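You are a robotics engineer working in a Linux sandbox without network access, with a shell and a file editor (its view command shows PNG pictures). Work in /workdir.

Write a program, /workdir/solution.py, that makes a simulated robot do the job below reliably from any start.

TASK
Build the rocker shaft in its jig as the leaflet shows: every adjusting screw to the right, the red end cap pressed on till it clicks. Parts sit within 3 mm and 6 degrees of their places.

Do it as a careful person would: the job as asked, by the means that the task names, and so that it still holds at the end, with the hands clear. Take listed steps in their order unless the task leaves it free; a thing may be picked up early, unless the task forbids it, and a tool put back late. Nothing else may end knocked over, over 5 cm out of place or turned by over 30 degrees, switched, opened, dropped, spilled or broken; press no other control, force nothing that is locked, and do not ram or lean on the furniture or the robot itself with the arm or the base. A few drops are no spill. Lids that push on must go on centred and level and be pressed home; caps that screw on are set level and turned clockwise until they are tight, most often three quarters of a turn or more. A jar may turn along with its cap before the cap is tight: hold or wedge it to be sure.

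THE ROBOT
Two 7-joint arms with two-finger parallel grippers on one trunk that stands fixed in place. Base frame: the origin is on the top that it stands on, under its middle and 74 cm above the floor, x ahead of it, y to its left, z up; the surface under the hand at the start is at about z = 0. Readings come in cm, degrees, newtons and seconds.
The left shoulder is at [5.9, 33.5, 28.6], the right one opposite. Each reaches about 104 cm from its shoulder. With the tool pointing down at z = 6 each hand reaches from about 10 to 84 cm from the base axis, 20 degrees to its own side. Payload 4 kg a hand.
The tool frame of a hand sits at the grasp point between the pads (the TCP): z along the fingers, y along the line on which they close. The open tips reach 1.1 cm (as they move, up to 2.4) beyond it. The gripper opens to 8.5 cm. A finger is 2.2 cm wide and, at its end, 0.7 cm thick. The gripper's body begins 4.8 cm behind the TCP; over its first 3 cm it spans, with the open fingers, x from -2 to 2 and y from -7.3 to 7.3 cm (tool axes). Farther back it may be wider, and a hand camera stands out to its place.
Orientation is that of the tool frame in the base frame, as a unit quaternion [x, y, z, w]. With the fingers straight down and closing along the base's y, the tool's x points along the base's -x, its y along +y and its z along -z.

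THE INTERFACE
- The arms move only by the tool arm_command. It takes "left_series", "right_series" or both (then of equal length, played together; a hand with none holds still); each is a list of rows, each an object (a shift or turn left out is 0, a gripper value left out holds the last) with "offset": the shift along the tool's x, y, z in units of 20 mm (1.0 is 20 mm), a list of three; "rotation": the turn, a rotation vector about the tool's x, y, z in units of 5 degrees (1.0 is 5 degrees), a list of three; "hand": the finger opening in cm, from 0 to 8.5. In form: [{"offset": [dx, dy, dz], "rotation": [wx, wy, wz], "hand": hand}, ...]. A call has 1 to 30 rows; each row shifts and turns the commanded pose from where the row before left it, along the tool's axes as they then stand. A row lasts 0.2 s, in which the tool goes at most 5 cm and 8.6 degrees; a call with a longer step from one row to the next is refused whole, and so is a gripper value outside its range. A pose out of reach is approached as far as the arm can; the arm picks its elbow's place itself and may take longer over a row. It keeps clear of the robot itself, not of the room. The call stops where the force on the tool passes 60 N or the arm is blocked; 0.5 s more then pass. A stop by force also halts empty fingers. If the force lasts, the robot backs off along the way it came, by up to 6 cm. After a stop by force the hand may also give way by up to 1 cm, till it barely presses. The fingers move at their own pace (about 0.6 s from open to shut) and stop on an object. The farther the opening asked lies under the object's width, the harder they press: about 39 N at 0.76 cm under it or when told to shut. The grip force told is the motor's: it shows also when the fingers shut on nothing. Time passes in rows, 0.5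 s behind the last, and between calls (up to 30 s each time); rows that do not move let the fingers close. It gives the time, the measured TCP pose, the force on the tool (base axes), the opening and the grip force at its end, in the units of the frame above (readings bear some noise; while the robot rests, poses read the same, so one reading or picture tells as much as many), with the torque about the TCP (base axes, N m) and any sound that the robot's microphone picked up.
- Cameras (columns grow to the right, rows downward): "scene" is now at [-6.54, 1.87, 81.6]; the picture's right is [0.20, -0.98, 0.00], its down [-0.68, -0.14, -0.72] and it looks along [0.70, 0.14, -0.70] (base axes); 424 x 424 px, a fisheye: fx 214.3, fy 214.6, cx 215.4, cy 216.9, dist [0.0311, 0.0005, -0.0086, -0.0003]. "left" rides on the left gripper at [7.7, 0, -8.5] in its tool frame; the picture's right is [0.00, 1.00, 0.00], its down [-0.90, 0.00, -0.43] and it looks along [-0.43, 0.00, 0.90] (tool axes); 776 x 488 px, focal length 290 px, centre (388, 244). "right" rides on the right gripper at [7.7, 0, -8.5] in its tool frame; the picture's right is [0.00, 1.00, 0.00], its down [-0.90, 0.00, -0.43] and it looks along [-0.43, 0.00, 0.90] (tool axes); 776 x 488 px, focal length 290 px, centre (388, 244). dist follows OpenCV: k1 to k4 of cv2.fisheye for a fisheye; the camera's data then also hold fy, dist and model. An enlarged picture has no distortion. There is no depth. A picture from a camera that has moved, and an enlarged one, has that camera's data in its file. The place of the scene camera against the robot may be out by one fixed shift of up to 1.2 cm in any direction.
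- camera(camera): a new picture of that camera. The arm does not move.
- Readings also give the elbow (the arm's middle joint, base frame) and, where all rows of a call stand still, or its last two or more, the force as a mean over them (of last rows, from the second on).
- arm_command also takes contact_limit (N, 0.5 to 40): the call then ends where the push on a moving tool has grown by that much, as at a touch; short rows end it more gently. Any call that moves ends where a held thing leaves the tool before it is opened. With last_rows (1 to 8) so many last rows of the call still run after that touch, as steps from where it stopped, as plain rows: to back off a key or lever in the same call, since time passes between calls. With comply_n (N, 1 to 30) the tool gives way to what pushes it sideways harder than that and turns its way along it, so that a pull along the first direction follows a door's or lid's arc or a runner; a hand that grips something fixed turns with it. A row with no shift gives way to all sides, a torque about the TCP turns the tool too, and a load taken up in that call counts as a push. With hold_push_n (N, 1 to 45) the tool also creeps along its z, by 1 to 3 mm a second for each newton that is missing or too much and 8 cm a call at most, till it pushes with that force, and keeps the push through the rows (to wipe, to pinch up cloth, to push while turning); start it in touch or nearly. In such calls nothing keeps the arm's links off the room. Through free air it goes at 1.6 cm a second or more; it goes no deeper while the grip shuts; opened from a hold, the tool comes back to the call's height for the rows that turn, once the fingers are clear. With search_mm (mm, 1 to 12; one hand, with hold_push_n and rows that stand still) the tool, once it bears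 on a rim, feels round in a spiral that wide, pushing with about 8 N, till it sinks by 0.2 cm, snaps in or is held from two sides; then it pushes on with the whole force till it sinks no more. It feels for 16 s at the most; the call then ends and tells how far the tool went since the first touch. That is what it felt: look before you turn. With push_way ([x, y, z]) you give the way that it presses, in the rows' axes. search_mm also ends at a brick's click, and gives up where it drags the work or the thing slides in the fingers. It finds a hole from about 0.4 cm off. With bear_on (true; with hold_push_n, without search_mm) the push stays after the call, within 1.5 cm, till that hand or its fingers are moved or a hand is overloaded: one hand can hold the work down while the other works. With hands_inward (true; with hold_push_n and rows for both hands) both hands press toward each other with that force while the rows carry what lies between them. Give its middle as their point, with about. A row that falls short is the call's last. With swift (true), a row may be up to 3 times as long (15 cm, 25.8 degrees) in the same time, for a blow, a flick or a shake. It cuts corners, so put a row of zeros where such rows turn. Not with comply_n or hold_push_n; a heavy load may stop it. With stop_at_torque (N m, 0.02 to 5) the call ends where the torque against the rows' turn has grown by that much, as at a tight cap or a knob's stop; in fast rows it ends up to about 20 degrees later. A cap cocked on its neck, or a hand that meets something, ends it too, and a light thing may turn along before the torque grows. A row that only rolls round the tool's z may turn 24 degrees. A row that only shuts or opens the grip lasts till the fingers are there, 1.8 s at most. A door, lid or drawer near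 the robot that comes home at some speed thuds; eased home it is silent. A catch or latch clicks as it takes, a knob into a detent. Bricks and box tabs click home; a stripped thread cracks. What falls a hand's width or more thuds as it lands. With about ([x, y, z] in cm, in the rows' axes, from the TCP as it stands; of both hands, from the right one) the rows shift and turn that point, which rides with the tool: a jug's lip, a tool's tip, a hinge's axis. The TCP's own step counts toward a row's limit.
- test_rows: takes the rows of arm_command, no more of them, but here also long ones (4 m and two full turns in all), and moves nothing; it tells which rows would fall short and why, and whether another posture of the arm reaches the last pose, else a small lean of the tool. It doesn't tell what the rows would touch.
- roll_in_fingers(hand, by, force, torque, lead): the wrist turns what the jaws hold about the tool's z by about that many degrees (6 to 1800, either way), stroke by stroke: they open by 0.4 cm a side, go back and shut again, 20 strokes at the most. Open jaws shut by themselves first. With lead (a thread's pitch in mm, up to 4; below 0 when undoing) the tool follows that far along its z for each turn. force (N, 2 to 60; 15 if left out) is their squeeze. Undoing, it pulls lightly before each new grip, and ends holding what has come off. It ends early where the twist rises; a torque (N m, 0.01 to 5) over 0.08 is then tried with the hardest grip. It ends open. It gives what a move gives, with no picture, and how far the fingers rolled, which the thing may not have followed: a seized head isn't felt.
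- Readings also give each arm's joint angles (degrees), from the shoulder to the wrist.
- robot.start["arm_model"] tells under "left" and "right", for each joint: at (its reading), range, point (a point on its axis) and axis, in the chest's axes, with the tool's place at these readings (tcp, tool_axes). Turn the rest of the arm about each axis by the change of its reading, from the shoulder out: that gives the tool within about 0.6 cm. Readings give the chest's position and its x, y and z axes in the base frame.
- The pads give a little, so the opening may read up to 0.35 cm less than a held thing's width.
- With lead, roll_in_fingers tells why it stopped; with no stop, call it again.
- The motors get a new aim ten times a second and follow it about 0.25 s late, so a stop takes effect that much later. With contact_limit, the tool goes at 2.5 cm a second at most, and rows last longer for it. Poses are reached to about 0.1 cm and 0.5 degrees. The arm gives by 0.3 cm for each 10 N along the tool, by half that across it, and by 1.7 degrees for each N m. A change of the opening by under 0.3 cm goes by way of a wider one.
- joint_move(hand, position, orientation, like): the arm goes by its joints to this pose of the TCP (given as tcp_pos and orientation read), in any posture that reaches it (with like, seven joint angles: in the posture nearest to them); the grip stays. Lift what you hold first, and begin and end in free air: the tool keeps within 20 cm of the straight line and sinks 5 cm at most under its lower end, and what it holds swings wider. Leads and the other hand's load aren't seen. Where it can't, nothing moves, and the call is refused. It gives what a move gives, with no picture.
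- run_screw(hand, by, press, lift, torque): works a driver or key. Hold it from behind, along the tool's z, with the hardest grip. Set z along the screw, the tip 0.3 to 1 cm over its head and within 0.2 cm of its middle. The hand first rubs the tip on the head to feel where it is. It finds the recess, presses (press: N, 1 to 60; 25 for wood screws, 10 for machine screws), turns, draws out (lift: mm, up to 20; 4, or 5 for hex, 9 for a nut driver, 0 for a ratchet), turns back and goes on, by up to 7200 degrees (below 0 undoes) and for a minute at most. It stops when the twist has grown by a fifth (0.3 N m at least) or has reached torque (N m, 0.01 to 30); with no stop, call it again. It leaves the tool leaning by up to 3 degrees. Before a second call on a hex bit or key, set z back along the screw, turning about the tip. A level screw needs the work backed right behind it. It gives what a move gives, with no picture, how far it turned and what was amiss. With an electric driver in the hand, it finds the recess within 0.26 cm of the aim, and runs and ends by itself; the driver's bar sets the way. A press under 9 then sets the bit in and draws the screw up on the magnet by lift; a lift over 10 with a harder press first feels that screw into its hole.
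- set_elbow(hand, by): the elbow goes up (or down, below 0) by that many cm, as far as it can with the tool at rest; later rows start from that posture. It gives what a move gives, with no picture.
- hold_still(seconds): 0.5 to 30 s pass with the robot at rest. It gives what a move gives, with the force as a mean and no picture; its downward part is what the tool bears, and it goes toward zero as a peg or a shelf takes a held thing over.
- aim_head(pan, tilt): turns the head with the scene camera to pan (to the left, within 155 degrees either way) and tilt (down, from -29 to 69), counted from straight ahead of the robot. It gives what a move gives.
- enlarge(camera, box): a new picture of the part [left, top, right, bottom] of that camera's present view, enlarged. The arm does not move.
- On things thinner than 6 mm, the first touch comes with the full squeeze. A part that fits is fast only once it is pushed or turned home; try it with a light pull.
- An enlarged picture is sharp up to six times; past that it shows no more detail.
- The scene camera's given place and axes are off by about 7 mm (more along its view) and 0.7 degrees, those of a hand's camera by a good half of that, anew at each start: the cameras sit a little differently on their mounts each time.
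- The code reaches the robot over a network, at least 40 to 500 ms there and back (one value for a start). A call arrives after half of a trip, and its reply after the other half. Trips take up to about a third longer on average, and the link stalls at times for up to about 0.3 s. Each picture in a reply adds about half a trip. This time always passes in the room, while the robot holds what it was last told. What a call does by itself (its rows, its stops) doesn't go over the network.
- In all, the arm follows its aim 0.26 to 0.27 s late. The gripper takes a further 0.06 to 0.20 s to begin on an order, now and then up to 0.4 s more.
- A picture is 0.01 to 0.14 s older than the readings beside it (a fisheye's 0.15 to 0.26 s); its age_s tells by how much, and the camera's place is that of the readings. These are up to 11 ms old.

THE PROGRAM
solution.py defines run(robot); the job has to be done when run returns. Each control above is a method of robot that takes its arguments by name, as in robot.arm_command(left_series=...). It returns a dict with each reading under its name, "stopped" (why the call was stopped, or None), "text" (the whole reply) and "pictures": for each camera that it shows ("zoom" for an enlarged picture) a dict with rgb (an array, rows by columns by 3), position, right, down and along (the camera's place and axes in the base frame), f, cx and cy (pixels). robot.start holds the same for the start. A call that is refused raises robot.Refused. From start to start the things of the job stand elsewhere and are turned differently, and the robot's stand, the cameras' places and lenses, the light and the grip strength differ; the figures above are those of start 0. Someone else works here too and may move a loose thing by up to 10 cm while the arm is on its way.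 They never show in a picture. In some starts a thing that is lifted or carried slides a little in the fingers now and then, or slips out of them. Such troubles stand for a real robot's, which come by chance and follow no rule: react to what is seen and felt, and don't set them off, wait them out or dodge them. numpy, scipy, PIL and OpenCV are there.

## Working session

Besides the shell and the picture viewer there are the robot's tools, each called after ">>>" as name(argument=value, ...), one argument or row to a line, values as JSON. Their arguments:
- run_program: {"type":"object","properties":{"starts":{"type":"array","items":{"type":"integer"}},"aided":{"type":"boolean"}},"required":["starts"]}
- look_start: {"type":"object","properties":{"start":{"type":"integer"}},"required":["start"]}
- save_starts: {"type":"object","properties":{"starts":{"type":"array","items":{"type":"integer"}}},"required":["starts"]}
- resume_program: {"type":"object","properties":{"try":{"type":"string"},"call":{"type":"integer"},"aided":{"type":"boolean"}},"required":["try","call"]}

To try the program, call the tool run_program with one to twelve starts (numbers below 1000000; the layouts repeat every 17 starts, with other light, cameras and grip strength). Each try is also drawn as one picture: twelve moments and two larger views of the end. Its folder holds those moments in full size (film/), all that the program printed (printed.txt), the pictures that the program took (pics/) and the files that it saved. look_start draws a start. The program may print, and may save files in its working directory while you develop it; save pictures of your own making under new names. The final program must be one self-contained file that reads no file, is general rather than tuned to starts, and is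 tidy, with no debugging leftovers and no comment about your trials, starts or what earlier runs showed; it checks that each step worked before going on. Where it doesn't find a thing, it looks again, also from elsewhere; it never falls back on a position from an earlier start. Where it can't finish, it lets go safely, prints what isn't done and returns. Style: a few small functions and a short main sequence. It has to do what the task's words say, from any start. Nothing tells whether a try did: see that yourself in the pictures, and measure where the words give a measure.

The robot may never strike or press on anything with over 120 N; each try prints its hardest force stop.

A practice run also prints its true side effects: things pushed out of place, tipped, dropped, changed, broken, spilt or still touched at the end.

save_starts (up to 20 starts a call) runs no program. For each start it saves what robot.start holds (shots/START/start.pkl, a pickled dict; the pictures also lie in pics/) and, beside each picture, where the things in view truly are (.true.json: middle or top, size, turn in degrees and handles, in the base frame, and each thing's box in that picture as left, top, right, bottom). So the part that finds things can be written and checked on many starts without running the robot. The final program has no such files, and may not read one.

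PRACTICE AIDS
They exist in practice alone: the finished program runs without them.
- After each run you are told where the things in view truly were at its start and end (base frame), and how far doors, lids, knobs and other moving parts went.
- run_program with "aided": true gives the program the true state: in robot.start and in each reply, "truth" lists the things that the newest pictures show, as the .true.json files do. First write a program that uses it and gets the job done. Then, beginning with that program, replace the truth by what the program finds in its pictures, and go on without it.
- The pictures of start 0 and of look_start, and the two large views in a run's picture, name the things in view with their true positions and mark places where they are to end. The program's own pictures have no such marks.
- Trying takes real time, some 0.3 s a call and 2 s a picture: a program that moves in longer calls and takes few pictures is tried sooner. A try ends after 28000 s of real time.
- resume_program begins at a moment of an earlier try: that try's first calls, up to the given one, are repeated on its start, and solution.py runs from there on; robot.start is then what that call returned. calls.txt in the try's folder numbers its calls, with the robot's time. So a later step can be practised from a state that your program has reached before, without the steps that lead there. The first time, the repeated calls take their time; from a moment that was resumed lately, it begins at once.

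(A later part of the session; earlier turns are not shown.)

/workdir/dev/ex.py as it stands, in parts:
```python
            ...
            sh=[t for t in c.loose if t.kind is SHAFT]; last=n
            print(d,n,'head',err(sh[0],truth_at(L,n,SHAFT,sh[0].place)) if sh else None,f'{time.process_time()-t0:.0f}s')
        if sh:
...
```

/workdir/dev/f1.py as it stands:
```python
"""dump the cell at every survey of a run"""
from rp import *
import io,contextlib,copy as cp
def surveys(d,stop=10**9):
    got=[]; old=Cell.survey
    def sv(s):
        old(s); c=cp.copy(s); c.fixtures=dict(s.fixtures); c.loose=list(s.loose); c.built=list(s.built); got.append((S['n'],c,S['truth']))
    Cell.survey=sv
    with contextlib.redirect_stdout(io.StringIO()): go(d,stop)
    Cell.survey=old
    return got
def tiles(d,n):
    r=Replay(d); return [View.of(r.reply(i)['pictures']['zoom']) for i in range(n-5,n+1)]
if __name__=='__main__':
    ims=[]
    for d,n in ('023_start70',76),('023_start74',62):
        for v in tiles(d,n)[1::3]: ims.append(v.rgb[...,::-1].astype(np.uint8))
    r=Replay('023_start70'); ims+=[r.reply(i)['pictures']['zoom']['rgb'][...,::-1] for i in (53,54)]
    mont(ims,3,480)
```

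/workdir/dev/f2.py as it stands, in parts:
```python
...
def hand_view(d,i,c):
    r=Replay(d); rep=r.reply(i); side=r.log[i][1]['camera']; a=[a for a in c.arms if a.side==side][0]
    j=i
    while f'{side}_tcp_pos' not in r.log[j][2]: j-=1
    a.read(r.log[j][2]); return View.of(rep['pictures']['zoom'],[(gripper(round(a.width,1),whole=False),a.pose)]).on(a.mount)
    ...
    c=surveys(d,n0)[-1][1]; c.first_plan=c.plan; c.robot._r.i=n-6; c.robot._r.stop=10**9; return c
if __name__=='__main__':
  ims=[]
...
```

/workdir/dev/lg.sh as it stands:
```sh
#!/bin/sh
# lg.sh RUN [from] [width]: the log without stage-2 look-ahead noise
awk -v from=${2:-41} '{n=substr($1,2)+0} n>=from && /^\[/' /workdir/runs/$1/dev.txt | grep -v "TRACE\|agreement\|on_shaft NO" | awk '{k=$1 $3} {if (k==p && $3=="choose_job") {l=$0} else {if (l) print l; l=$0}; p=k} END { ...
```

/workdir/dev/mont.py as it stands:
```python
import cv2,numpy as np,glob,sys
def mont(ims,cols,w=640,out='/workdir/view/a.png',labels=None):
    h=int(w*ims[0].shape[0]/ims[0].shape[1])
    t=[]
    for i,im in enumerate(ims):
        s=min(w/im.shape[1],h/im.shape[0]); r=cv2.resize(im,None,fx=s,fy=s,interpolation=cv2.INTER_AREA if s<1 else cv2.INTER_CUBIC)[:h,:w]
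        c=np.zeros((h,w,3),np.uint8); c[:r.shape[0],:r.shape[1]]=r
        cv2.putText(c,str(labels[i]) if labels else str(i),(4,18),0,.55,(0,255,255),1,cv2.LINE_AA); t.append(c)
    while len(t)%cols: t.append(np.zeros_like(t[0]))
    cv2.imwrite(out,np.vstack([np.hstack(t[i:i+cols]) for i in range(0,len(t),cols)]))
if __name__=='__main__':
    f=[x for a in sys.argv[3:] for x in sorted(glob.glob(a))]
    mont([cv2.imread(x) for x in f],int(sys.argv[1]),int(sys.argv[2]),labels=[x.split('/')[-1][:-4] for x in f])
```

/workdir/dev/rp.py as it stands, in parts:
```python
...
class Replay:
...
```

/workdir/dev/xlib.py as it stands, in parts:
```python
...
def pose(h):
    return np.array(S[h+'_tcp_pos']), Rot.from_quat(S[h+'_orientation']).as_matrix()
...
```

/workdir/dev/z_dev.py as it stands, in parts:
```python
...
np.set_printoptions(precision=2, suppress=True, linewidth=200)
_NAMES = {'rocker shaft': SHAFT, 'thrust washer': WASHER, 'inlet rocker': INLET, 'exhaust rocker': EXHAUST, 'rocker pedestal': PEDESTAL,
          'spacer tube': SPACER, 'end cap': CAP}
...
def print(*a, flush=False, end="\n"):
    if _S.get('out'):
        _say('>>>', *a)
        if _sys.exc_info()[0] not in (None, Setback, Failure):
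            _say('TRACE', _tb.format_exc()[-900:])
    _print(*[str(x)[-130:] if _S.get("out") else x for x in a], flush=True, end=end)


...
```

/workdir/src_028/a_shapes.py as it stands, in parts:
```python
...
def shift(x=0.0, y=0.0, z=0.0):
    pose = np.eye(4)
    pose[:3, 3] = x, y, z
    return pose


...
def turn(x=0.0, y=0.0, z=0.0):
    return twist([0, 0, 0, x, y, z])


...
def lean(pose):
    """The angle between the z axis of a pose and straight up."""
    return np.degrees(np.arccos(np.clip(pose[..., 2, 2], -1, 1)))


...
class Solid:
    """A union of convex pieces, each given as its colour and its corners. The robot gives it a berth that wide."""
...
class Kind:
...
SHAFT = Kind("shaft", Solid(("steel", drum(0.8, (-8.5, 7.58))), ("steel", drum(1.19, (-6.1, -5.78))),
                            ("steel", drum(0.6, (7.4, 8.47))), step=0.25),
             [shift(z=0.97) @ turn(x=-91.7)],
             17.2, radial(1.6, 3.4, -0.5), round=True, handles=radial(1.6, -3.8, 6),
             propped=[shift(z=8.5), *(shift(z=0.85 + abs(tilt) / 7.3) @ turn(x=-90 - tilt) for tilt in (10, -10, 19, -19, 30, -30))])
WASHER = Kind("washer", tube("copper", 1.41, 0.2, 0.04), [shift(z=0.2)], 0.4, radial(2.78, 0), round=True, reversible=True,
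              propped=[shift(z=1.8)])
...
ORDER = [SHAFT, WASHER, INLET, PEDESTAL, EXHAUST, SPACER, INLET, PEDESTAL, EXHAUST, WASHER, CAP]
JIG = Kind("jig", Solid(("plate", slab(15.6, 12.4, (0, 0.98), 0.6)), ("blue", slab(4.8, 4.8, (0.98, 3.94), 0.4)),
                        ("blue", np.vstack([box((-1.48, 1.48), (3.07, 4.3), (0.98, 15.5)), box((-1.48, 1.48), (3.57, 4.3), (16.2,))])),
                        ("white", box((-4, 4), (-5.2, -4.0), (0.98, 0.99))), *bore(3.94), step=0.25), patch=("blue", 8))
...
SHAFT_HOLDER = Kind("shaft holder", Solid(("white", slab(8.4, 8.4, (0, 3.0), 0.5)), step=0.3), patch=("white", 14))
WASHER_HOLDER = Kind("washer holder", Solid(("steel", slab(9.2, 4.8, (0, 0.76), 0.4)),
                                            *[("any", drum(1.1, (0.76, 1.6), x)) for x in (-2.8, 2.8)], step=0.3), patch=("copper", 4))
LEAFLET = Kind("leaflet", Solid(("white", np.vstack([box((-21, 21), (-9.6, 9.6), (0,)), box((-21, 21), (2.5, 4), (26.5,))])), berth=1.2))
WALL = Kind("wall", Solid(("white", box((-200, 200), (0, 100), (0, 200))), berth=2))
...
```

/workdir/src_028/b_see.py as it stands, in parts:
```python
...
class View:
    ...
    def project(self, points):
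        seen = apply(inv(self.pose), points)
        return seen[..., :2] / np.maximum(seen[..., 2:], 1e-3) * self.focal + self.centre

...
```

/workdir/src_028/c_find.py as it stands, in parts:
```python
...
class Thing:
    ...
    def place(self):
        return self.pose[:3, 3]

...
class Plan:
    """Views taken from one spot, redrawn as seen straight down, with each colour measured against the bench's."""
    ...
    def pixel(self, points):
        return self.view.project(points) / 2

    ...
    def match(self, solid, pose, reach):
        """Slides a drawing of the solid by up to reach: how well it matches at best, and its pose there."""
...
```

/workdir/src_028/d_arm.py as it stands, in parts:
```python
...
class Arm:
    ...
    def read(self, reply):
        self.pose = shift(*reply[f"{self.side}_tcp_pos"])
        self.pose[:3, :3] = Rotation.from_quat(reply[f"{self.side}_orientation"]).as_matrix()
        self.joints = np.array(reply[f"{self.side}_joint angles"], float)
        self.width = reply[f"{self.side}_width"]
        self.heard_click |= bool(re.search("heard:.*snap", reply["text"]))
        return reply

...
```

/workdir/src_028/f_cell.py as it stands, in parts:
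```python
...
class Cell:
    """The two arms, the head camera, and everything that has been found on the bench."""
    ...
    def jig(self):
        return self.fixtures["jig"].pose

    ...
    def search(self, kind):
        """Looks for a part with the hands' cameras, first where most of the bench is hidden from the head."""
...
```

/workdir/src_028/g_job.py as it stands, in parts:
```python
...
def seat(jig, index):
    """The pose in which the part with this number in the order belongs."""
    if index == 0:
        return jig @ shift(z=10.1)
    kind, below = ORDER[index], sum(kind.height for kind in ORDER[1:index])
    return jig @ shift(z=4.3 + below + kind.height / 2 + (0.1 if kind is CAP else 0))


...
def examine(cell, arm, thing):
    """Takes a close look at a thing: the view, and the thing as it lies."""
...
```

View /workdir/runs/028_start104/film.png

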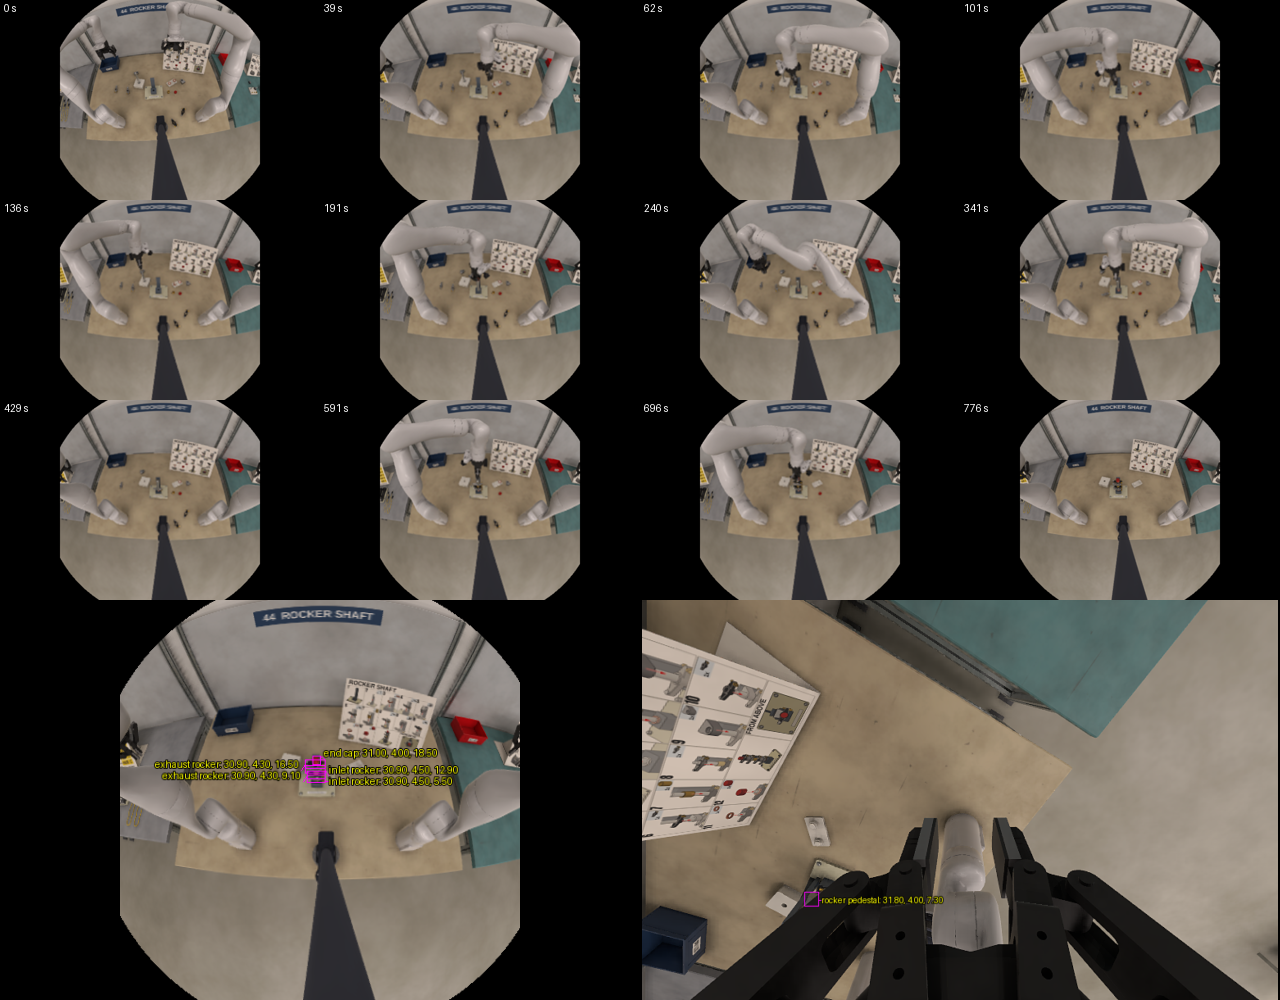

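```bash
cd /workdir && for r in 027_start95 027_start96 027_start101; do echo == $r; dev/lg.sh $r 41 170 | grep -n "" | tail -42 | head -24; done
```

```text
== 027_start95
124:[519 951s] survey exh[ 9 -22 1] end[ 43 -22 1] was[ 33 -13 2] ped[ 50 -41 1]
125:[519 951s] choose_job None
126:[519 951s] >>> Setback: the pedestal lies out of reach.
127:[525 951s] survey exh[ 9 -22 1] end[ 43 -22 1] was[ 33 -13 2] ped[34 -9 1]
128:[525 951s] choose_job l cost 5.4 lean 0>0 w3.8 z7 q[56 33 0 95 0 52 19]
129:[530 984s] examine pedestal [ 32.54 -7.74 2.57 68.88 101.48] c0.39 TRUE [31.8, 4.0, 7.3] -91.0 0
130:[530 984s] choose_job l cost 6.7 lean 0>49 w4.4 z9 q[56 34 0 92 0 54 36] SETDOWN1 to [ 31. 24. 2. 174. 150.]
131:[533 990s] examine pedestal [33.94 -7.4 1.85 93.2 74.34] c0.42 TRUE [31.8, 4.0, 7.3] -91.0 0
132:[533 990s] choose_job l cost 7.2 lean 0>44 w4.4 z9 q[56 34 0 93 0 52 30] SETDOWN1 to [ 31. 24. 2. -176. 30.]
133:[536 993s] >>> Setback: the pedestal has moved.
134:[546 1004s] survey exh[ 9 -22 1] end[ 43 -22 1] was[ 33 -13 2] ped[ 50 -41 1]
135:[546 1004s] choose_job None
136:[546 1004s] >>> Setback: the pedestal lies out of reach.
137:[552 1004s] survey exh[ 9 -22 1] end[ 43 -22 1] was[ 33 -13 2] ped[34 -9 1]
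138:[552 1004s] choose_job l cost 5.4 lean 0>0 w3.8 z7 q[56 33 0 95 0 52 19]
139:[557 1031s] >>> Setback: the pedestal is no longer where it was seen.
140:[567 1043s] survey exh[ 9 -22 1] end[ 43 -22 1] was[ 33 -13 2] ped[35 -2 1]
141:[567 1043s] choose_job None
142:[571 1070s] >>> Setback: the pedestal is no longer where it was seen.
143:[581 1080s] survey exh[ 9 -22 1] end[ 43 -22 1] was[ 33 -13 2]
144:[597 1139s] choose_job l cost 11.6 lean 20>41 w4.4 z26 q[ 70 39 -3 89 25 60 -118] SETDOWN1 to [ 31. 24. 2. -127. 30.]
145:[605 1164s] examine pedestal [34.63 -9.8 3.9 92.11 92.07] c0.48 TRUE [31.8, 4.0, 7.3] -91.0 0
146:[605 1164s] choose_job l cost 10.1 lean 20>38 w3.8 z25 q[ 45 49 1 66 -15 79 139] SETDOWN1 to [ 19. -12. 2. 93. 150.]
147:[610 1183s] examine pedestal [34.45 -9.81 3.87 92.05 94.11] c0.47 TRUE [31.8, 4.0, 7.3] -91.0 0
== 027_start96
85:[354 796s] choose_job l cost 2.6 lean 20>20 w3.8 z6 q[ 92 34 -6 101 33 41 91]
86:[363 823s] examine pedestal [ 11.58 -18.82 1. -123.67 0. ] c0.54 TRUE [12.3, -19.3, 1.0] -123.0 0
87:[363 823s] choose_job l cost 2.5 lean 20>20 w3.8 z6 q[ 90 34 -8 102 36 41 91]
88:[369 833s] take w3.8
89:[371 840s] arm_command STOP None ['heard: thud']
90:[372 841s] DROPPED at [29.05 -0.67 22.77] 14 19
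91:[372 841s] >>> Setback: the pedestal slipped out.
92:[383 854s] survey exh[ 35 -30 1] end[28 -9 1] was[ 47 -10 2] ped[44 -5 1]
93:[387 870s] choose_job r cost 4.5 lean 0>0 w3.8 z7 q[ 36 35 0 92 0 53 -14]
94:[394 890s] >>> Setback: the pedestal is no longer where it was seen.
95:[404 902s] survey exh[ 35 -30 1] end[28 -9 1] was[ 47 -10 2] ped[41 22 1]
96:[404 902s] choose_job None
97:[404 902s] >>> Setback: the pedestal lies out of reach.
98:[410 902s] survey exh[ 35 -30 1] end[28 -9 1] was[ 47 -10 2] ped[41 22 1]
99:[410 902s] choose_job None
100:[410 902s] >>> Setback: the pedestal lies out of reach.
101:[416 902s] survey exh[ 35 -30 1] end[28 -9 1] was[ 47 -10 2] ped[41 22 1]
102:[416 902s] choose_job None
103:[416 902s] >>> Setback: the pedestal lies out of reach.
104:[422 902s] survey exh[ 35 -30 1] end[28 -9 1] was[ 47 -10 2] ped[41 22 1]
105:[422 902s] choose_job None
106:[422 902s] >>> Setback: the pedestal lies out of reach.
107:[428 902s] survey exh[ 35 -30 1] end[28 -9 1] was[ 47 -10 2] ped[ 55 -39 1]
108:[428 902s] choose_job None
== 027_start101
39:[185 351s] examine pedestal [ 40.63 -11.96 1.55 19.97 86.83] c0.42 TRUE [43.9, -29.0, 1.0] 22.0 0
40:[185 351s] choose_job l cost 7.8 lean 20>37 w4.4 z9 q[ 47 67 0 30 -7 102 -19] SETDOWN1 to [ 40. -36. 2. -24. 30.]
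41:[188 361s] >>> Setback: the pedestal is no longer where it was seen.
42:[198 370s] survey inl[ 2 12 1] exh[ 24 -37 1] ped[31 20 1] end[ 38 -17 1] was[ 46 -14 2] exh[ 22 -46 1] spa[ 32 -21 1] ped[44 -2 1]
43:[198 370s] choose_job None
44:[198 370s] >>> Setback: the pedestal lies out of reach.
45:[204 370s] survey inl[ 2 12 1] exh[ 24 -37 1] ped[31 20 1] ped[ 44 -30 1] end[ 38 -17 1] was[ 46 -14 2] exh[ 22 -46 1] spa[ 32 -21 1]
46:[204 370s] choose_job r cost 1.3 lean 0>0 w3.8 z6 q[ 8 24 0 115 0 41 104]
47:[208 398s] examine pedestal [ 44.15 -29.68 1. 21.63 0. ] c0.50 TRUE [43.9, -29.0, 1.0] 22.0 0
48:[208 398s] choose_job r cost 1.3 lean 0>0 w3.8 z6 q[ 6 24 -2 115 1 41 102]
49:[215 406s] take w3.8
50:[218 412s] DROPPED at [ 33.83 -16.64 17.01] 9 17
51:[218 412s] >>> Setback: the pedestal slipped out.
52:[228 423s] survey inl[ 2 12 1] exh[ 24 -37 1] ped[31 20 1] end[ 39 -17 1] was[ 47 -14 2] exh[ 22 -46 1] spa[ 32 -21 1] ped[45 0 1]
53:[231 437s] choose_job None
54:[231 437s] >>> Setback: the pedestal lies out of reach.
55:[240 451s] survey inl[ 2 12 1] exh[ 24 -37 1] ped[31 20 1] end[ 39 -17 1] was[ 47 -14 2] exh[ 22 -46 1] spa[ 32 -21 1] ped[45 0 1]
56:[240 451s] choose_job None
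57:[240 451s] >>> Setback: the pedestal lies out of reach.
58:[246 451s] survey inl[ 2 12 1] exh[ 24 -37 1] ped[31 20 1] end[ 39 -17 1] was[ 47 -14 2] spa[ 32 -21 1] exh[ 22 -46 1] ped[25 -3 1]/88
59:[246 451s] choose_job r cost 11.5 lean 20>13 w2.0 z25 q[ 72 31 -4 105 19 60 35] SETDOWN2 to [ 46. -30. 2. -58. 90.]
60:[252 488s] >>> Setback: the pedestal is no longer where it was seen.
61:[263 501s] survey inl[ 2 12 1] exh[ 24 -37 1] ped[31 20 1] end[ 39 -17 1] was[ 47 -14 2] spa[ 32 -21 1] exh[ 22 -46 1] ped[45 0 1]
62:[263 501s] choose_job None
```

```bash
cd /workdir/dev && cat t.py | head -60; cat > q1.py <<'E'
from ex import *
ims=[]
for d,n in ('027_start95',519),('027_start96',383),('027_start101',198),('027_start101',228):
    L=Replay(d).log
    n0=[int(l.split()[0][1:]) for l in open(f'/workdir/runs/{d}/dev.txt') if ' survey ' in l][1]
    tr={}
    for j in range(n-5,n+1):
        for x in L[j][2].get('truth') or []:
            if x['name']=='rocker pedestal': tr[tuple(x['centre'])]=x
    print(d,n0,[(x['centre'],x['yaw'],x['tilt']) for x in tr.values()])
    p0=Plan(tiles(d,n0),(-25,-75),(90,70)); p=Plan(tiles(d,n),(-25,-75),(90,70))
    for x in tr.values():
        if x['centre'][2]>5 or x['centre'][2]==1.0 and x['tilt']==0: continue
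        u,v=p.view.project(np.array(x['centre'])).astype(int)
        cut=lambda a:cv2.getRectSubPix(np.clip(a,0,255).astype(np.uint8),(200,200),(float(u),float(v)))[...,::-1]
        ims+=[cut(p0.view.rgb),cut(p.view.rgb),cut(128+2*(p.view.rgb-p0.view.rgb))]
mont(ims,3,300)
E
OMP_NUM_THREADS=1 python3 q1.py
```

```text
import sys,glob,pickle,time
sys.path.insert(0,'/workdir/dev')
from mont import mont
for _f in sorted(glob.glob('/workdir/src/*.py')): exec(compile(open(_f).read(),_f,'exec'))
np.set_printoptions(precision=3,suppress=True,linewidth=170)
def draw(view,items,screens=(),k=1,im=None,col=(0,255,0)):
    if im is None: im=cv2.resize(view.rgb.astype(np.uint8)[...,::-1],None,fx=k,fy=k,interpolation=cv2.INTER_CUBIC)
    for s,p in items:
        for u in outline(view,s,p,screens)[2]: cv2.circle(im,tuple((((u+.5)*k-.5)*16).round().astype(int)),14,col,-1,cv2.LINE_AA,4)
    return im
def crop(view,im,s,p,k,pad=15):
    u=view.project(apply(p,s.points))*k; lo=np.maximum(u.min(0)-pad,0).astype(int); hi=(u.max(0)+pad).astype(int)
    return im[lo[1]:hi[1],lo[0]:hi[0]]
def desc(p): return np.r_[p[:3,3],heading(p[:3,0]),lean(p)]
027_start95 41 [([69.3, 37.5, 1.6], 63.0, 90), ([31.8, 4.0, 7.3], -91.0, 0)]
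027_start96 40 [([31.8, 4.0, 7.3], -91.0, 0), ([44.3, -7.5, 1.7], -115.0, 180)]
027_start101 37 [([30.7, 19.5, 1.0], 162.0, 0), ([43.9, -29.0, 1.0], 22.0, 0)]
027_start101 37 [([30.7, 19.5, 1.0], 162.0, 0), ([38.4, -11.9, 1.5], -36.0, 166)]
```

View /workdir/view/a.png

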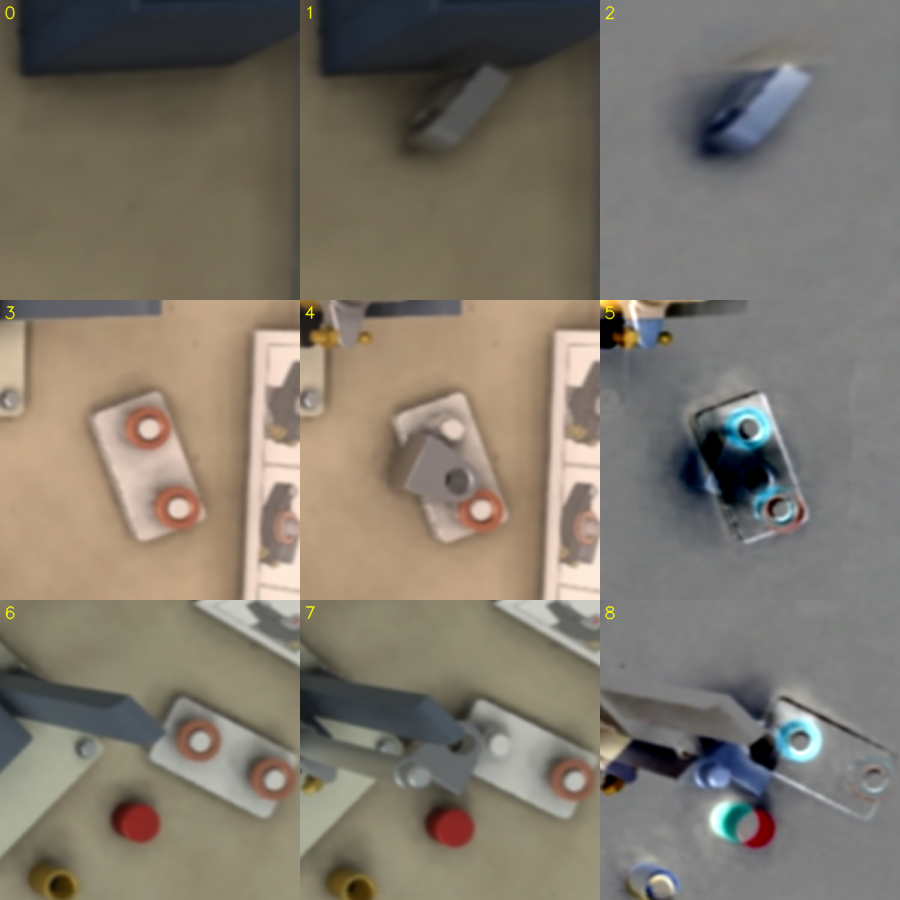

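```bash
cd /workdir/dev && cat > mkset.py <<'E'
"""mkset.py RUN...: saves the cell (after get_ready) and the later surveys / examines of each run in set/"""
from f2 import *
import re,os
os.makedirs('/workdir/set',exist_ok=True)
KINDS={k.name:k for k in [*ORDER,JIG,SHAFT_HOLDER,WASHER_HOLDER,LEAFLET,WALL]}
def truth(L,js):
    tr={}
    for j in js:
        if not isinstance(L[j][2],str):
            for x in L[j][2].get('truth') or []: tr[(x['name'],tuple(x['centre']))]=x
    return list(tr.values())
for d in sys.argv[1:]:
    d=os.path.basename(d)
    if os.path.exists(f'/workdir/set/{d}.pkl'): continue
    r=Replay(d); L=r.log; sv=[]; ex=[]; built=0; jigz=[seat(np.eye(4),i)[2,3] for i in range(11)]
    for l in open(f'/workdir/runs/{d}/dev.txt'):
        m=re.match(r'\[(\d+) \d+s\] (\S+) (.*)',l)
        if not m: continue
        i=int(m[1])
        if m[2]=='on_shaft' and m[3].startswith('YES'):
            dz=float(re.search(r'dz (\S+)',m[3])[1]); z=float(m[3].split('[')[1].split()[2])
            if dz<0.45: built=max(built,1 if 'shaft [' in m[3] else int(np.argmin([abs(z-dz-q) if k else 99 for k,q in enumerate(jigz)]))+1)
        if m[2]=='survey': sv.append((i,built))
        if (m[2]=='examine' or 'no longer' in m[3]) and len(sv)>2: ex.append((i,built,sv[-1][0]))
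    if len(sv)<3: continue
    try: c=surveys(d,sv[1][0])[1][1]
    except IndexError: print(d,'diverged'); continue
    def joints(n):
        j=n
        while isinstance(L[j][2],str) or 'left_joint angles' not in L[j][2]: j-=1
        return L[j][2]
    out=dict(run=d,n0=sv[1][0],head_error=c.head_error,mounts=[a.mount for a in c.arms],jigs=[a.jig for a in c.arms],parking=[a.parking for a in c.arms],
             fixtures={k:(t.pose,t.kind.solid.points if k=='bin' else None) for k,t in c.fixtures.items()},
             surveys=[(n,b,truth(L,range(n-5,n+1))) for n,b in sv[2:]],examines=[(i,b,n,truth(L,[i])) for i,b,n in ex if L[i][0]=='enlarge'])
    pickle.dump(out,open(f'/workdir/set/{d}.pkl','wb')); print(d,len(sv)-2,len(ex),flush=True)
E
export OMP_NUM_THREADS=1
(python3 mkset.py ../runs/019* ../runs/020* ../runs/021* ../runs/022* > /tmp/a.txt 2>&1 &
python3 mkset.py ../runs/023* ../runs/024* ../runs/025* ../runs/026* ../runs/027* > /tmp/b.txt 2>&1; wait); cat /tmp/a.txt /tmp/b.txt | tr '\n' ';'
```

```text
019_start17 2 7;019_start36 1 5;020_start57 3 8;020_start60 1 3;021_start56 2 5;021_start63 2 8;021_start66 1 6;022_start72 1 6;022_start73 1 10;023_start69 3 8;023_start70 1 0;023_start74 10 10;023_start84 diverged;024_start70 12 21;024_start74 15 21;024_start84 11 21;025_start85 4 5;025_start86 11 0;025_start87 5 6;025_start88 6 6;025_start89 13 14;025_start90 2 4;026_start86 1 1;026_start89 2 3;026_start91 2 2;026_start92 11 21;026_start93 1 0;026_start94 4 5;027_start101 13 7;027_start95 19 25;027_start96 15 10;027_start97 20 37;
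```

```bash
cd /workdir/dev && cat > ev.py <<'E'
"""ev.py s|e [RUN...]: scores survey (s) or examine (e) on the saved set"""
from f2 import *
import os
KINDS={k.name:k for k in [*ORDER,JIG,SHAFT_HOLDER,WASHER_HOLDER,LEAFLET,WALL]}
def load(d):
    D=pickle.load(open(f'/workdir/set/{d}.pkl','rb')); r=Replay(d); c=Cell(r); c.head_error=D['head_error']
    for a,m,j,p in zip(c.arms,D['mounts'],D['jigs'],D['parking']): a.mount,a.jig,a.parking=m,j,p
    c.fixtures={k:Thing(KINDS.get(k) or Kind('bin',Solid(('navy',pts),berth=1)),p) for k,(p,pts) in D['fixtures'].items()}
    return D,c
def goto(c,n,built):
    r=c.robot; j=n
    while isinstance(r.log[j][2],str) or 'left_joint angles' not in r.log[j][2]: j-=1
    for a in c.arms: a.read(r.log[j][2])
    c.built=[Thing(ORDER[i],seat(c.jig,i)) for i in range(built)]; r.i=n-6; c.phantoms=[]
def survey(c,n,built):
    goto(c,n,built)
    with contextlib.redirect_stdout(io.StringIO()): c.survey()
def begin(d):
    D,c=load(d); survey(c,D['n0'],0); c.first_plan=c.plan; return D,c
def loose_truth(c,tr): return [x for x in tr if NAMES.get(x['name']) and not (norm(np.subtract(x['centre'][:2],c.jig[:2,3]))<1.3 and x['centre'][2]>4)]
def odd(x):
    k=NAMES[x['name']]; return not (x['tilt']<3 and (abs(x['centre'][2]-k.rests[0][2,3])<0.15 or k is WASHER and abs(x['centre'][2]-1.8)<.15 or k is SHAFT and abs(x['centre'][2]-9.1)<.15))
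def tilt_err(t,x):
    a=lean(t.pose); return min(abs(a-x['tilt']),abs(180-a-x['tilt'])) if t.kind.reversible else abs(a-x['tilt'])
def tx(x): return f"{x['name'].replace('rocker ','').replace('thrust ','')[:7]}{x['centre']}/{x['tilt']}"
def cases(D,c):
    """distinct examine views of things that lie oddly: (call, survey call, built, truth)"""
    seen={}
    for i,b,n,tr in D['examines']:
        v=hand_view(D['run'],i,c)
        for x in loose_truth(c,tr):
            u=v.project(np.array(x['centre']))
            key=(x['name'],tuple(np.round(x['centre'])))
            if odd(x) and norm(u-np.array(v.rgb.shape[1::-1])/2)<170 and seen.get(key,0)<2 and NAMES[x['name']] is ORDER[min(b,10)]:
                seen[key]=seen.get(key,0)+1; yield i,n,b,x
def prior(c,x,rng):
    k=NAMES[x['name']]; eye=c.plan.view.pose[:3,3]; p=np.array(x['centre']); p=p+(eye-p)*(k.rests[0][2,3]-p[2])/(eye[2]-p[2])
    return Thing(k,shift(*p[:2]+rng.normal(0,0.8,2))@turn(z=rng.uniform(0,360))@k.rests[0])
if __name__=='__main__':
  runs=sys.argv[2:] or sorted(f[:-4] for f in os.listdir('/workdir/set'))
  if runs[0] in '01': runs=sorted(f[:-4] for f in os.listdir('/workdir/set'))[int(runs[0])::2]
  for d in runs:
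    D,c=begin(d); last=None; rng=np.random.default_rng(0)
    if sys.argv[1]=='s':
      for n,b,tr in D['surveys']:
        tr=loose_truth(c,tr); key=sorted(map(tx,tr))
        if key==last or b>10: continue
        last=key; t0=time.process_time(); survey(c,n,b); out=[]; left=list(c.loose)
        for x in tr:
            k=NAMES[x['name']]; t=min((t for t in left if t.kind is k),key=lambda t:norm(t.middle-x['centre']),default=None)
            e=t and norm(c.plan.pixel(t.middle)-c.plan.pixel(np.array(x['centre'])))/5
            if t and e<2.5:
                left.remove(t)
                if odd(x): out.append(f"ok {tx(x)} e{e:.1f} t{tilt_err(t,x):.0f} c{t.clarity:.2f}")
            else: out.append(f"MISS {tx(x)}")
        out+=[f"PHANTOM {t.kind.name[:3]}{t.place.round()} c{t.clarity:.2f} ev{t.evidence:.1f}" for t in left]
        if out: print(d,n,'; '.join(out),f'{time.process_time()-t0:.0f}s',flush=True)
    else:
      for i,n,b,x in list(cases(D,c)):
        if n!=last: survey(c,n,b); last=n; loose=list(c.loose)
        k=NAMES[x['name']]; near=[t for t in loose if t.kind is k and norm(t.middle-x['centre'])<5]
        p=near[0] if near else prior(c,x,rng); c.loose=list(loose); v=hand_view(d,i,c); a=c.arms[0]; a.look=lambda *k:v; t0=time.process_time()
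        try:
            with contextlib.redirect_stdout(io.StringIO()): _,t=examine(c,a,p)
            e=norm(t.middle-x['centre']); te=tilt_err(t,x)
            print(d,i,'ok ' if e<0.6 and te<12 else 'BAD',tx(x),'' if near else 'blind',f"e{e:.1f} t{te:.0f} c{t.clarity:.2f} {time.process_time()-t0:.0f}s",flush=True)
        except Setback as e: print(d,i,'NONE',tx(x),'' if near else 'blind',flush=True)
E
cat > both.sh <<'E'
#!/bin/sh
# both.sh script args...: runs the two halves side by side
export OMP_NUM_THREADS=1; cd /workdir/dev
python3 "$@" 0 > /tmp/a.txt 2>&1 & python3 "$@" 1 > /tmp/b.txt 2>&1; wait; sort /tmp/a.txt /tmp/b.txt | sed 's/_start/_/; s/, /,/g'
E
chmod +x both.sh; time ./both.sh ev.py s | tee ../view/s_old.txt | grep -c . ; grep "MISS\|PHANTOM\|rror" ../view/s_old.txt
```

```text
Still running in the background as job /tmp/bash_jobs.1000/593d3856f314 (pid 8833).
```

```bash
cd /workdir/dev && time ./both.sh ev.py e | tee ../view/e_old.txt
```

```text
Still running in the background as job /tmp/bash_jobs.1000/2027d83da2de (pid 8858).
```

```bash
cd /workdir/dev && sleep 100; cat /tmp/bash_jobs.1000/593d3856f314/stderr; cat /tmp/bash_jobs.1000/2027d83da2de/stdout | tr -d '\0' | grep -v "PHANTOM\|MISS" | cut -c1-120
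```

```text
real	12m43.841s
user	17m50.426s
sys	0m17.059s
grep: ../view/s_old.txt: binary file matches
020_57 197 ok  spacer [32.0,12.2,1.1]/180  e0.1 t0 c0.51 0s
021_63 173 ok  exhaust[26.1,-6.6,1.1]/10  e0.1 t2 c0.56 2s
023_69 226 ok  spacer [12.3,-4.0,1.1]/180  e0.1 t0 c0.55 0s
023_74 92 ok  shaft[31.1,-8.3,3.3]/109  e0.1 t0 c0.58 3s
023_74 96 ok  shaft[31.1,-8.3,3.3]/109  e0.2 t0 c0.58 3s
024_70 168 ok  inlet r[31.6,15.3,1.0]/8  e0.1 t1 c0.55 1s
024_70 385 ok  pedesta[59.2,5.5,1.6]/90 blind e0.1 t0 c0.46 1s
024_70 416 ok  pedesta[26.6,27.3,1.0]/180  e0.1 t0 c0.51 0s
024_70 444 ok  pedesta[13.1,29.2,1.0]/180  e0.1 t0 c0.53 0s
024_70 476 ok  pedesta[10.4,19.0,1.0]/180  e0.0 t0 c0.45 1s
024_70 507 ok  pedesta[23.1,11.1,1.6]/18  e0.2 t0 c0.50 1s
024_70 94 ok  washer[32.5,-8.2,0.2]/180  e0.0 t0 c0.52 0s
024_74 295 ok  exhaust[27.1,-19.6,0.8]/180  e0.1 t0 c0.59 1s
024_74 298 BAD exhaust[27.1,-19.6,0.8]/180  e0.3 t180 c0.51 1s
024_74 334 ok  exhaust[27.9,-29.0,1.3]/90  e0.1 t1 c0.63 1s
024_74 366 ok  exhaust[27.4,-29.0,1.3]/90  e0.1 t3 c0.58 1s
024_84 235 ok  inlet r[41.2,15.2,0.8]/180  e0.1 t0 c0.56 1s
024_84 240 ok  inlet r[41.2,15.2,0.8]/180  e0.1 t0 c0.52 1s
025_85 109 ok  shaft[13.7,-9.5,1.0]/92  e0.3 t0 c0.51 3s
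025_85 134 ok  shaft[13.4,-9.8,1.0]/92  e0.0 t0 c0.53 2s
025_85 168 ok  shaft[19.0,-7.8,1.0]/92  e0.1 t0 c0.61 2s
025_85 71 ok  shaft[30.6,-2.8,3.3]/109  e0.5 t0 c0.48 3s
025_85 75 ok  shaft[30.6,-2.8,3.3]/109  e0.5 t0 c0.48 3s
025_87 147 ok  shaft[19.9,-8.6,1.0]/92  e0.1 t0 c0.53 2s
025_87 155 ok  shaft[19.9,-8.6,1.0]/92  e0.1 t0 c0.53 2s
025_87 187 ok  shaft[27.0,-23.9,1.0]/92  e0.1 t0 c0.50 2s
025_87 76 ok  shaft[27.8,10.2,3.3]/109  e0.1 t1 c0.57 3s
025_87 93 ok  shaft[27.8,10.2,3.3]/109  e0.1 t1 c0.57 3s
025_88 112 ok  shaft[40.3,16.7,1.0]/92  e0.1 t2 c0.54 3s
025_88 134 ok  shaft[40.3,16.7,1.0]/92  e0.2 t0 c0.58 3s
025_88 166 ok  shaft[33.5,36.4,1.0]/92  e0.2 t0 c0.50 3s
025_88 199 ok  shaft[23.3,20.5,1.0]/92  e0.3 t0 c0.59 2s
025_88 233 ok  shaft[34.0,36.7,1.0]/92  e0.1 t0 c0.66 3s
025_88 77 ok  shaft[29.9,19.8,1.0]/92  e0.2 t0 c0.69 3s
025_89 110 ok  shaft[20.6,5.1,1.0]/92  e0.0 t0 c0.52 3s
025_89 139 ok  shaft[20.6,5.1,1.0]/92  e0.1 t0 c0.57 3s
025_89 213 ok  shaft[22.3,4.7,1.0]/92  e0.1 t0 c0.55 2s
025_89 69 ok  shaft[21.3,-4.0,1.0]/92  e0.3 t0 c0.52 3s
025_89 77 ok  shaft[21.3,-4.0,1.0]/92  e0.1 t0 c0.55 3s
025_90 105 ok  shaft[42.8,-46.0,1.0]/92  e0.4 t0 c0.50 3s
025_90 108 ok  shaft[42.8,-46.0,1.0]/92  e0.1 t0 c0.61 3s
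025_90 66 ok  shaft[29.0,-13.5,3.6]/71  e0.3 t1 c0.56 4s
025_90 74 ok  shaft[29.0,-13.5,3.6]/71  e0.1 t1 c0.58 3s
026_86 73 ok  shaft[17.8,-17.6,1.0]/92  e0.2 t0 c0.64 3s
026_89 102 ok  shaft[46.0,-37.5,1.0]/92  e0.1 t0 c0.44 3s
026_89 68 ok  shaft[14.8,-21.2,1.0]/92  e0.2 t0 c0.72 4s
026_89 70 ok  shaft[14.8,-21.2,1.0]/92  e0.2 t0 c0.72 4s
026_91 103 ok  shaft[26.7,25.4,1.0]/92  e0.4 t0 c0.59 2s
026_91 73 ok  shaft[25.5,10.2,1.6]/96  e0.1 t0 c0.53 3s
026_92 357 ok  shaft[34.5,2.7,8.6]/0  e0.1 t0 c0.45 3s
026_92 71 ok  shaft[34.5,2.7,8.6]/0  e0.1 t0 c0.48 2s
026_94 102 BAD shaft[31.0,24.0,1.0]/92  e0.7 t0 c0.46 3s
026_94 131 ok  shaft[30.9,27.0,1.0]/92  e0.0 t0 c0.61 2s
026_94 138 ok  shaft[30.9,27.0,1.0]/92  e0.1 t0 c0.58 2s
026_94 167 ok  shaft[31.1,20.0,1.0]/92  e0.1 t1 c0.58 2s
026_94 73 ok  shaft[32.1,-5.8,2.8]/105  e0.1 t0 c0.53 2s
027_95 104 ok  washer[27.5,-7.2,0.2]/180  e0.1 t0 c0.59 0s
027_95 132 ok  washer[27.4,-7.3,0.2]/180  e0.1 t0 c0.59 0s
027_95 153 ok  washer[27.3,-7.4,0.2]/180  e0.1 t0 c0.61 0s
027_95 376 ok  spacer [4.4,63.2,1.2]/90  e0.1 t0 c0.48 0s
027_95 380 NONE spacer [4.4,63.2,1.2]/90 
027_95 627 BAD pedesta[69.3,37.5,1.6]/90 blind e0.8 t3 c0.44 1s
027_96 249 ok  spacer [27.4,14.3,1.2]/90  e0.1 t0 c0.49 0s
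027_96 253 ok  spacer [27.4,14.3,1.2]/90  e0.1 t0 c0.55 0s
027_96 394 NONE pedesta[44.3,-7.5,1.7]/180 
027_97 343 NONE spacer [31.1,14.6,1.2]/90 blind
027_97 351 NONE spacer [31.1,14.6,1.2]/90 blind
027_97 460 NONE exhaust[-1.4,9.5,0.8]/180 blind
027_97 600 NONE end cap[32.8,-8.9,0.7]/180 blind
027_97 607 NONE end cap[32.8,-8.9,0.7]/180 blind
027_97 640 NONE end cap[27.1,-15.5,1.3]/90 blind
027_97 644 BAD end cap[27.1,-15.5,1.3]/90 blind e0.8 t77 c0.44 1s
027_97 719 NONE end cap[28.2,-17.8,0.7]/180 blind
027_97 725 NONE end cap[28.2,-17.8,0.7]/180 blind
027_97 753 NONE end cap[25.7,-17.8,0.7]/180 blind
027_97 759 NONE end cap[25.7,-17.8,0.7]/180 blind
027_97 801 NONE end cap[26.3,-16.2,1.3]/90 blind
027_97 832 NONE end cap[27.5,-16.3,0.7]/180 blind
027_97 838 NONE end cap[27.5,-16.3,0.7]/180 blind
```

```bash
cd /workdir/dev && cat > both.sh <<'E'
#!/bin/sh
# both.sh script args...: runs the two halves side by side
export OMP_NUM_THREADS=1; cd /workdir/dev
python3 "$@" 0 > /tmp/a$$.txt 2>&1 & python3 "$@" 1 > /tmp/b$$.txt 2>&1; wait; sort /tmp/a$$.txt /tmp/b$$.txt | sed 's/_start/_/; s/, /,/g'
E
export OMP_NUM_THREADS=1; (python3 ev.py s 027_start97 027_start96 > /tmp/c.txt 2>&1 & python3 ev.py s 027_start95 027_start101 > /tmp/d.txt 2>&1; wait); cat /tmp/c.txt /tmp/d.txt | sed 's/_start/_/; s/, /,/g' | cut -c1-260
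```

```text
027_97 89 MISS washer[48.4,4.8,0.2]/0; MISS inlet r[14.7,23.7,0.8]/0; MISS pedesta[41.9,36.7,1.0]/0; MISS exhaust[24.0,-10.3,0.8]/0; MISS spacer [34.2,15.2,1.1]/0; MISS inlet r[28.0,18.8,0.8]/0; MISS pedesta[33.8,-33.8,1.0]/0; MISS exhaust[30.7,-20.9,0.8]/0; M
027_97 145 MISS inlet r[14.7,23.7,0.8]/0; MISS pedesta[41.9,36.7,1.0]/0; MISS exhaust[24.0,-10.3,0.8]/0; MISS spacer [34.2,15.2,1.1]/0; MISS inlet r[26.0,54.1,1.3]/90; MISS pedesta[33.8,-33.8,1.0]/0; MISS exhaust[30.7,-20.9,0.8]/0; MISS washer[44.4,-12.6,1.8]/
027_97 202 MISS pedesta[39.4,30.8,1.0]/0; MISS exhaust[24.0,-10.3,0.8]/0; MISS spacer [34.2,15.2,1.1]/0; MISS inlet r[26.0,54.1,1.3]/90; MISS pedesta[33.8,-33.8,1.0]/0; MISS exhaust[30.7,-20.9,0.8]/0; MISS washer[44.4,-12.6,1.8]/0; MISS end cap[31.9,-7.9,0.7]/
027_97 256 MISS exhaust[17.8,-3.1,0.8]/0; MISS spacer [34.2,15.2,1.1]/0; MISS inlet r[26.0,54.1,1.3]/90; MISS pedesta[33.8,-33.8,1.0]/0; MISS exhaust[30.7,-20.9,0.8]/0; MISS washer[44.4,-12.6,1.8]/0; MISS end cap[31.9,-7.9,0.7]/0; PHANTOM ped[  1. -15.   3.] c
027_97 280 MISS exhaust[-1.4,9.5,0.8]/180; MISS spacer [34.2,15.2,1.1]/0; MISS inlet r[26.0,54.1,1.3]/90; MISS pedesta[33.8,-33.8,1.0]/0; MISS exhaust[30.7,-20.9,0.8]/0; MISS washer[44.4,-12.6,1.8]/0; MISS end cap[31.9,-7.9,0.7]/0; PHANTOM spa[-10.  12.   1.] 
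027_97 335 MISS exhaust[-1.4,9.5,0.8]/180; MISS spacer [31.1,14.6,1.2]/90; MISS inlet r[26.0,54.1,1.3]/90; MISS pedesta[33.8,-33.8,1.0]/0; MISS washer[44.4,-12.6,1.8]/0; MISS end cap[31.9,-7.9,0.7]/0; PHANTOM spa[  3. -14.   1.] c0.38 ev3.3; PHANTOM ped[-25. -
027_97 400 MISS exhaust[-1.4,9.5,0.8]/180; MISS inlet r[27.2,45.3,0.8]/0; MISS pedesta[33.8,-33.8,1.0]/0; MISS washer[44.4,-12.6,1.8]/0; MISS end cap[31.9,-7.9,0.7]/0; PHANTOM exh[ 28. -14.   1.] c0.36 ev2.9; PHANTOM ped[28. 39.  3.] c0.33 ev2.0 23s
027_97 481 MISS exhaust[15.5,18.7,1.3]/90; MISS washer[44.4,-12.6,1.8]/0; MISS end cap[31.9,-7.9,0.7]/0; PHANTOM end[ 38. -19.   1.] c0.40 ev2.2 8s
027_97 545 MISS washer[44.4,-12.6,1.8]/0; MISS end cap[31.9,-7.9,0.7]/0; PHANTOM end[-13. -66.   1.] c0.36 ev2.4 3s
027_97 592 MISS end cap[32.8,-8.9,0.7]/180; PHANTOM end[-16. -64.   1.] c0.70 ev5.9 4s
027_97 635 MISS end cap[27.1,-15.5,1.3]/90; PHANTOM end[-11. -68.   1.] c0.39 ev2.9 3s
027_97 675 MISS end cap[26.6,-15.9,0.7]/180; PHANTOM end[-3. 69.  1.] c0.61 ev1.2 3s
027_97 714 MISS end cap[28.2,-17.8,0.7]/180; PHANTOM end[-3. 69.  1.] c0.61 ev1.2 4s
027_97 748 MISS end cap[25.7,-17.8,0.7]/180; PHANTOM end[-3. 69.  1.] c0.61 ev1.2 4s
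027_97 787 MISS end cap[26.3,-16.2,1.3]/90; PHANTOM end[-3. 69.  1.] c0.61 ev1.2 3s
027_97 827 MISS end cap[27.5,-16.3,0.7]/180; PHANTOM end[-3. 69.  1.] c0.61 ev1.2 3s
027_97 865 MISS end cap[26.7,-15.3,1.3]/90; PHANTOM end[-3. 69.  1.] c0.61 ev1.2 3s
027_97 899 MISS end cap[27.6,-15.7,0.7]/0; PHANTOM end[ 30. -18.   1.] c0.35 ev1.4 4s
027_96 238 ok spacer [27.4,14.3,1.2]/90 e0.3 t90 c0.43 6s
027_96 383 MISS pedesta[44.3,-7.5,1.7]/180; PHANTOM ped[44. -5.  1.] c0.37 ev4.8 4s
027_95 96 ok washer[27.5,-7.2,0.2]/180 e0.1 t0 c0.49; MISS inlet r[34.3,31.8,0.8]/0 8s
027_95 124 ok washer[27.4,-7.3,0.2]/180 e0.0 t0 c0.50; MISS inlet r[34.3,31.8,0.8]/0 7s
027_95 149 ok washer[27.3,-7.4,0.2]/180 e0.0 t0 c0.48; MISS inlet r[34.3,31.8,0.8]/0 9s
027_95 199 MISS inlet r[34.3,31.8,0.8]/0 9s
027_95 252 MISS inlet r[34.3,31.8,0.8]/0 8s
027_95 316 MISS inlet r[34.3,31.8,0.8]/0 9s
027_95 367 MISS inlet r[34.3,31.8,0.8]/0; ok spacer [4.4,63.2,1.2]/90 e0.4 t90 c0.40 9s
027_95 499 MISS pedesta[69.3,37.5,1.6]/90; PHANTOM ped[ 50. -41.   1.] c0.47 ev1.9 4s
027_95 641 MISS pedesta[69.3,37.4,1.6]/90; PHANTOM ped[ 50. -41.   1.] c0.47 ev1.8 4s
027_101 131 MISS pedesta[43.9,-29.0,1.0]/0; PHANTOM ped[ 41. -13.   3.] c0.55 ev4.3 8s
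027_101 198 MISS pedesta[43.9,-29.0,1.0]/0; PHANTOM ped[ 44. -12.   3.] c0.36 ev1.2 7s
027_101 228 MISS pedesta[38.4,-11.9,1.5]/166; PHANTOM ped[ 41. -11.   3.] c0.36 ev2.9 7s
```

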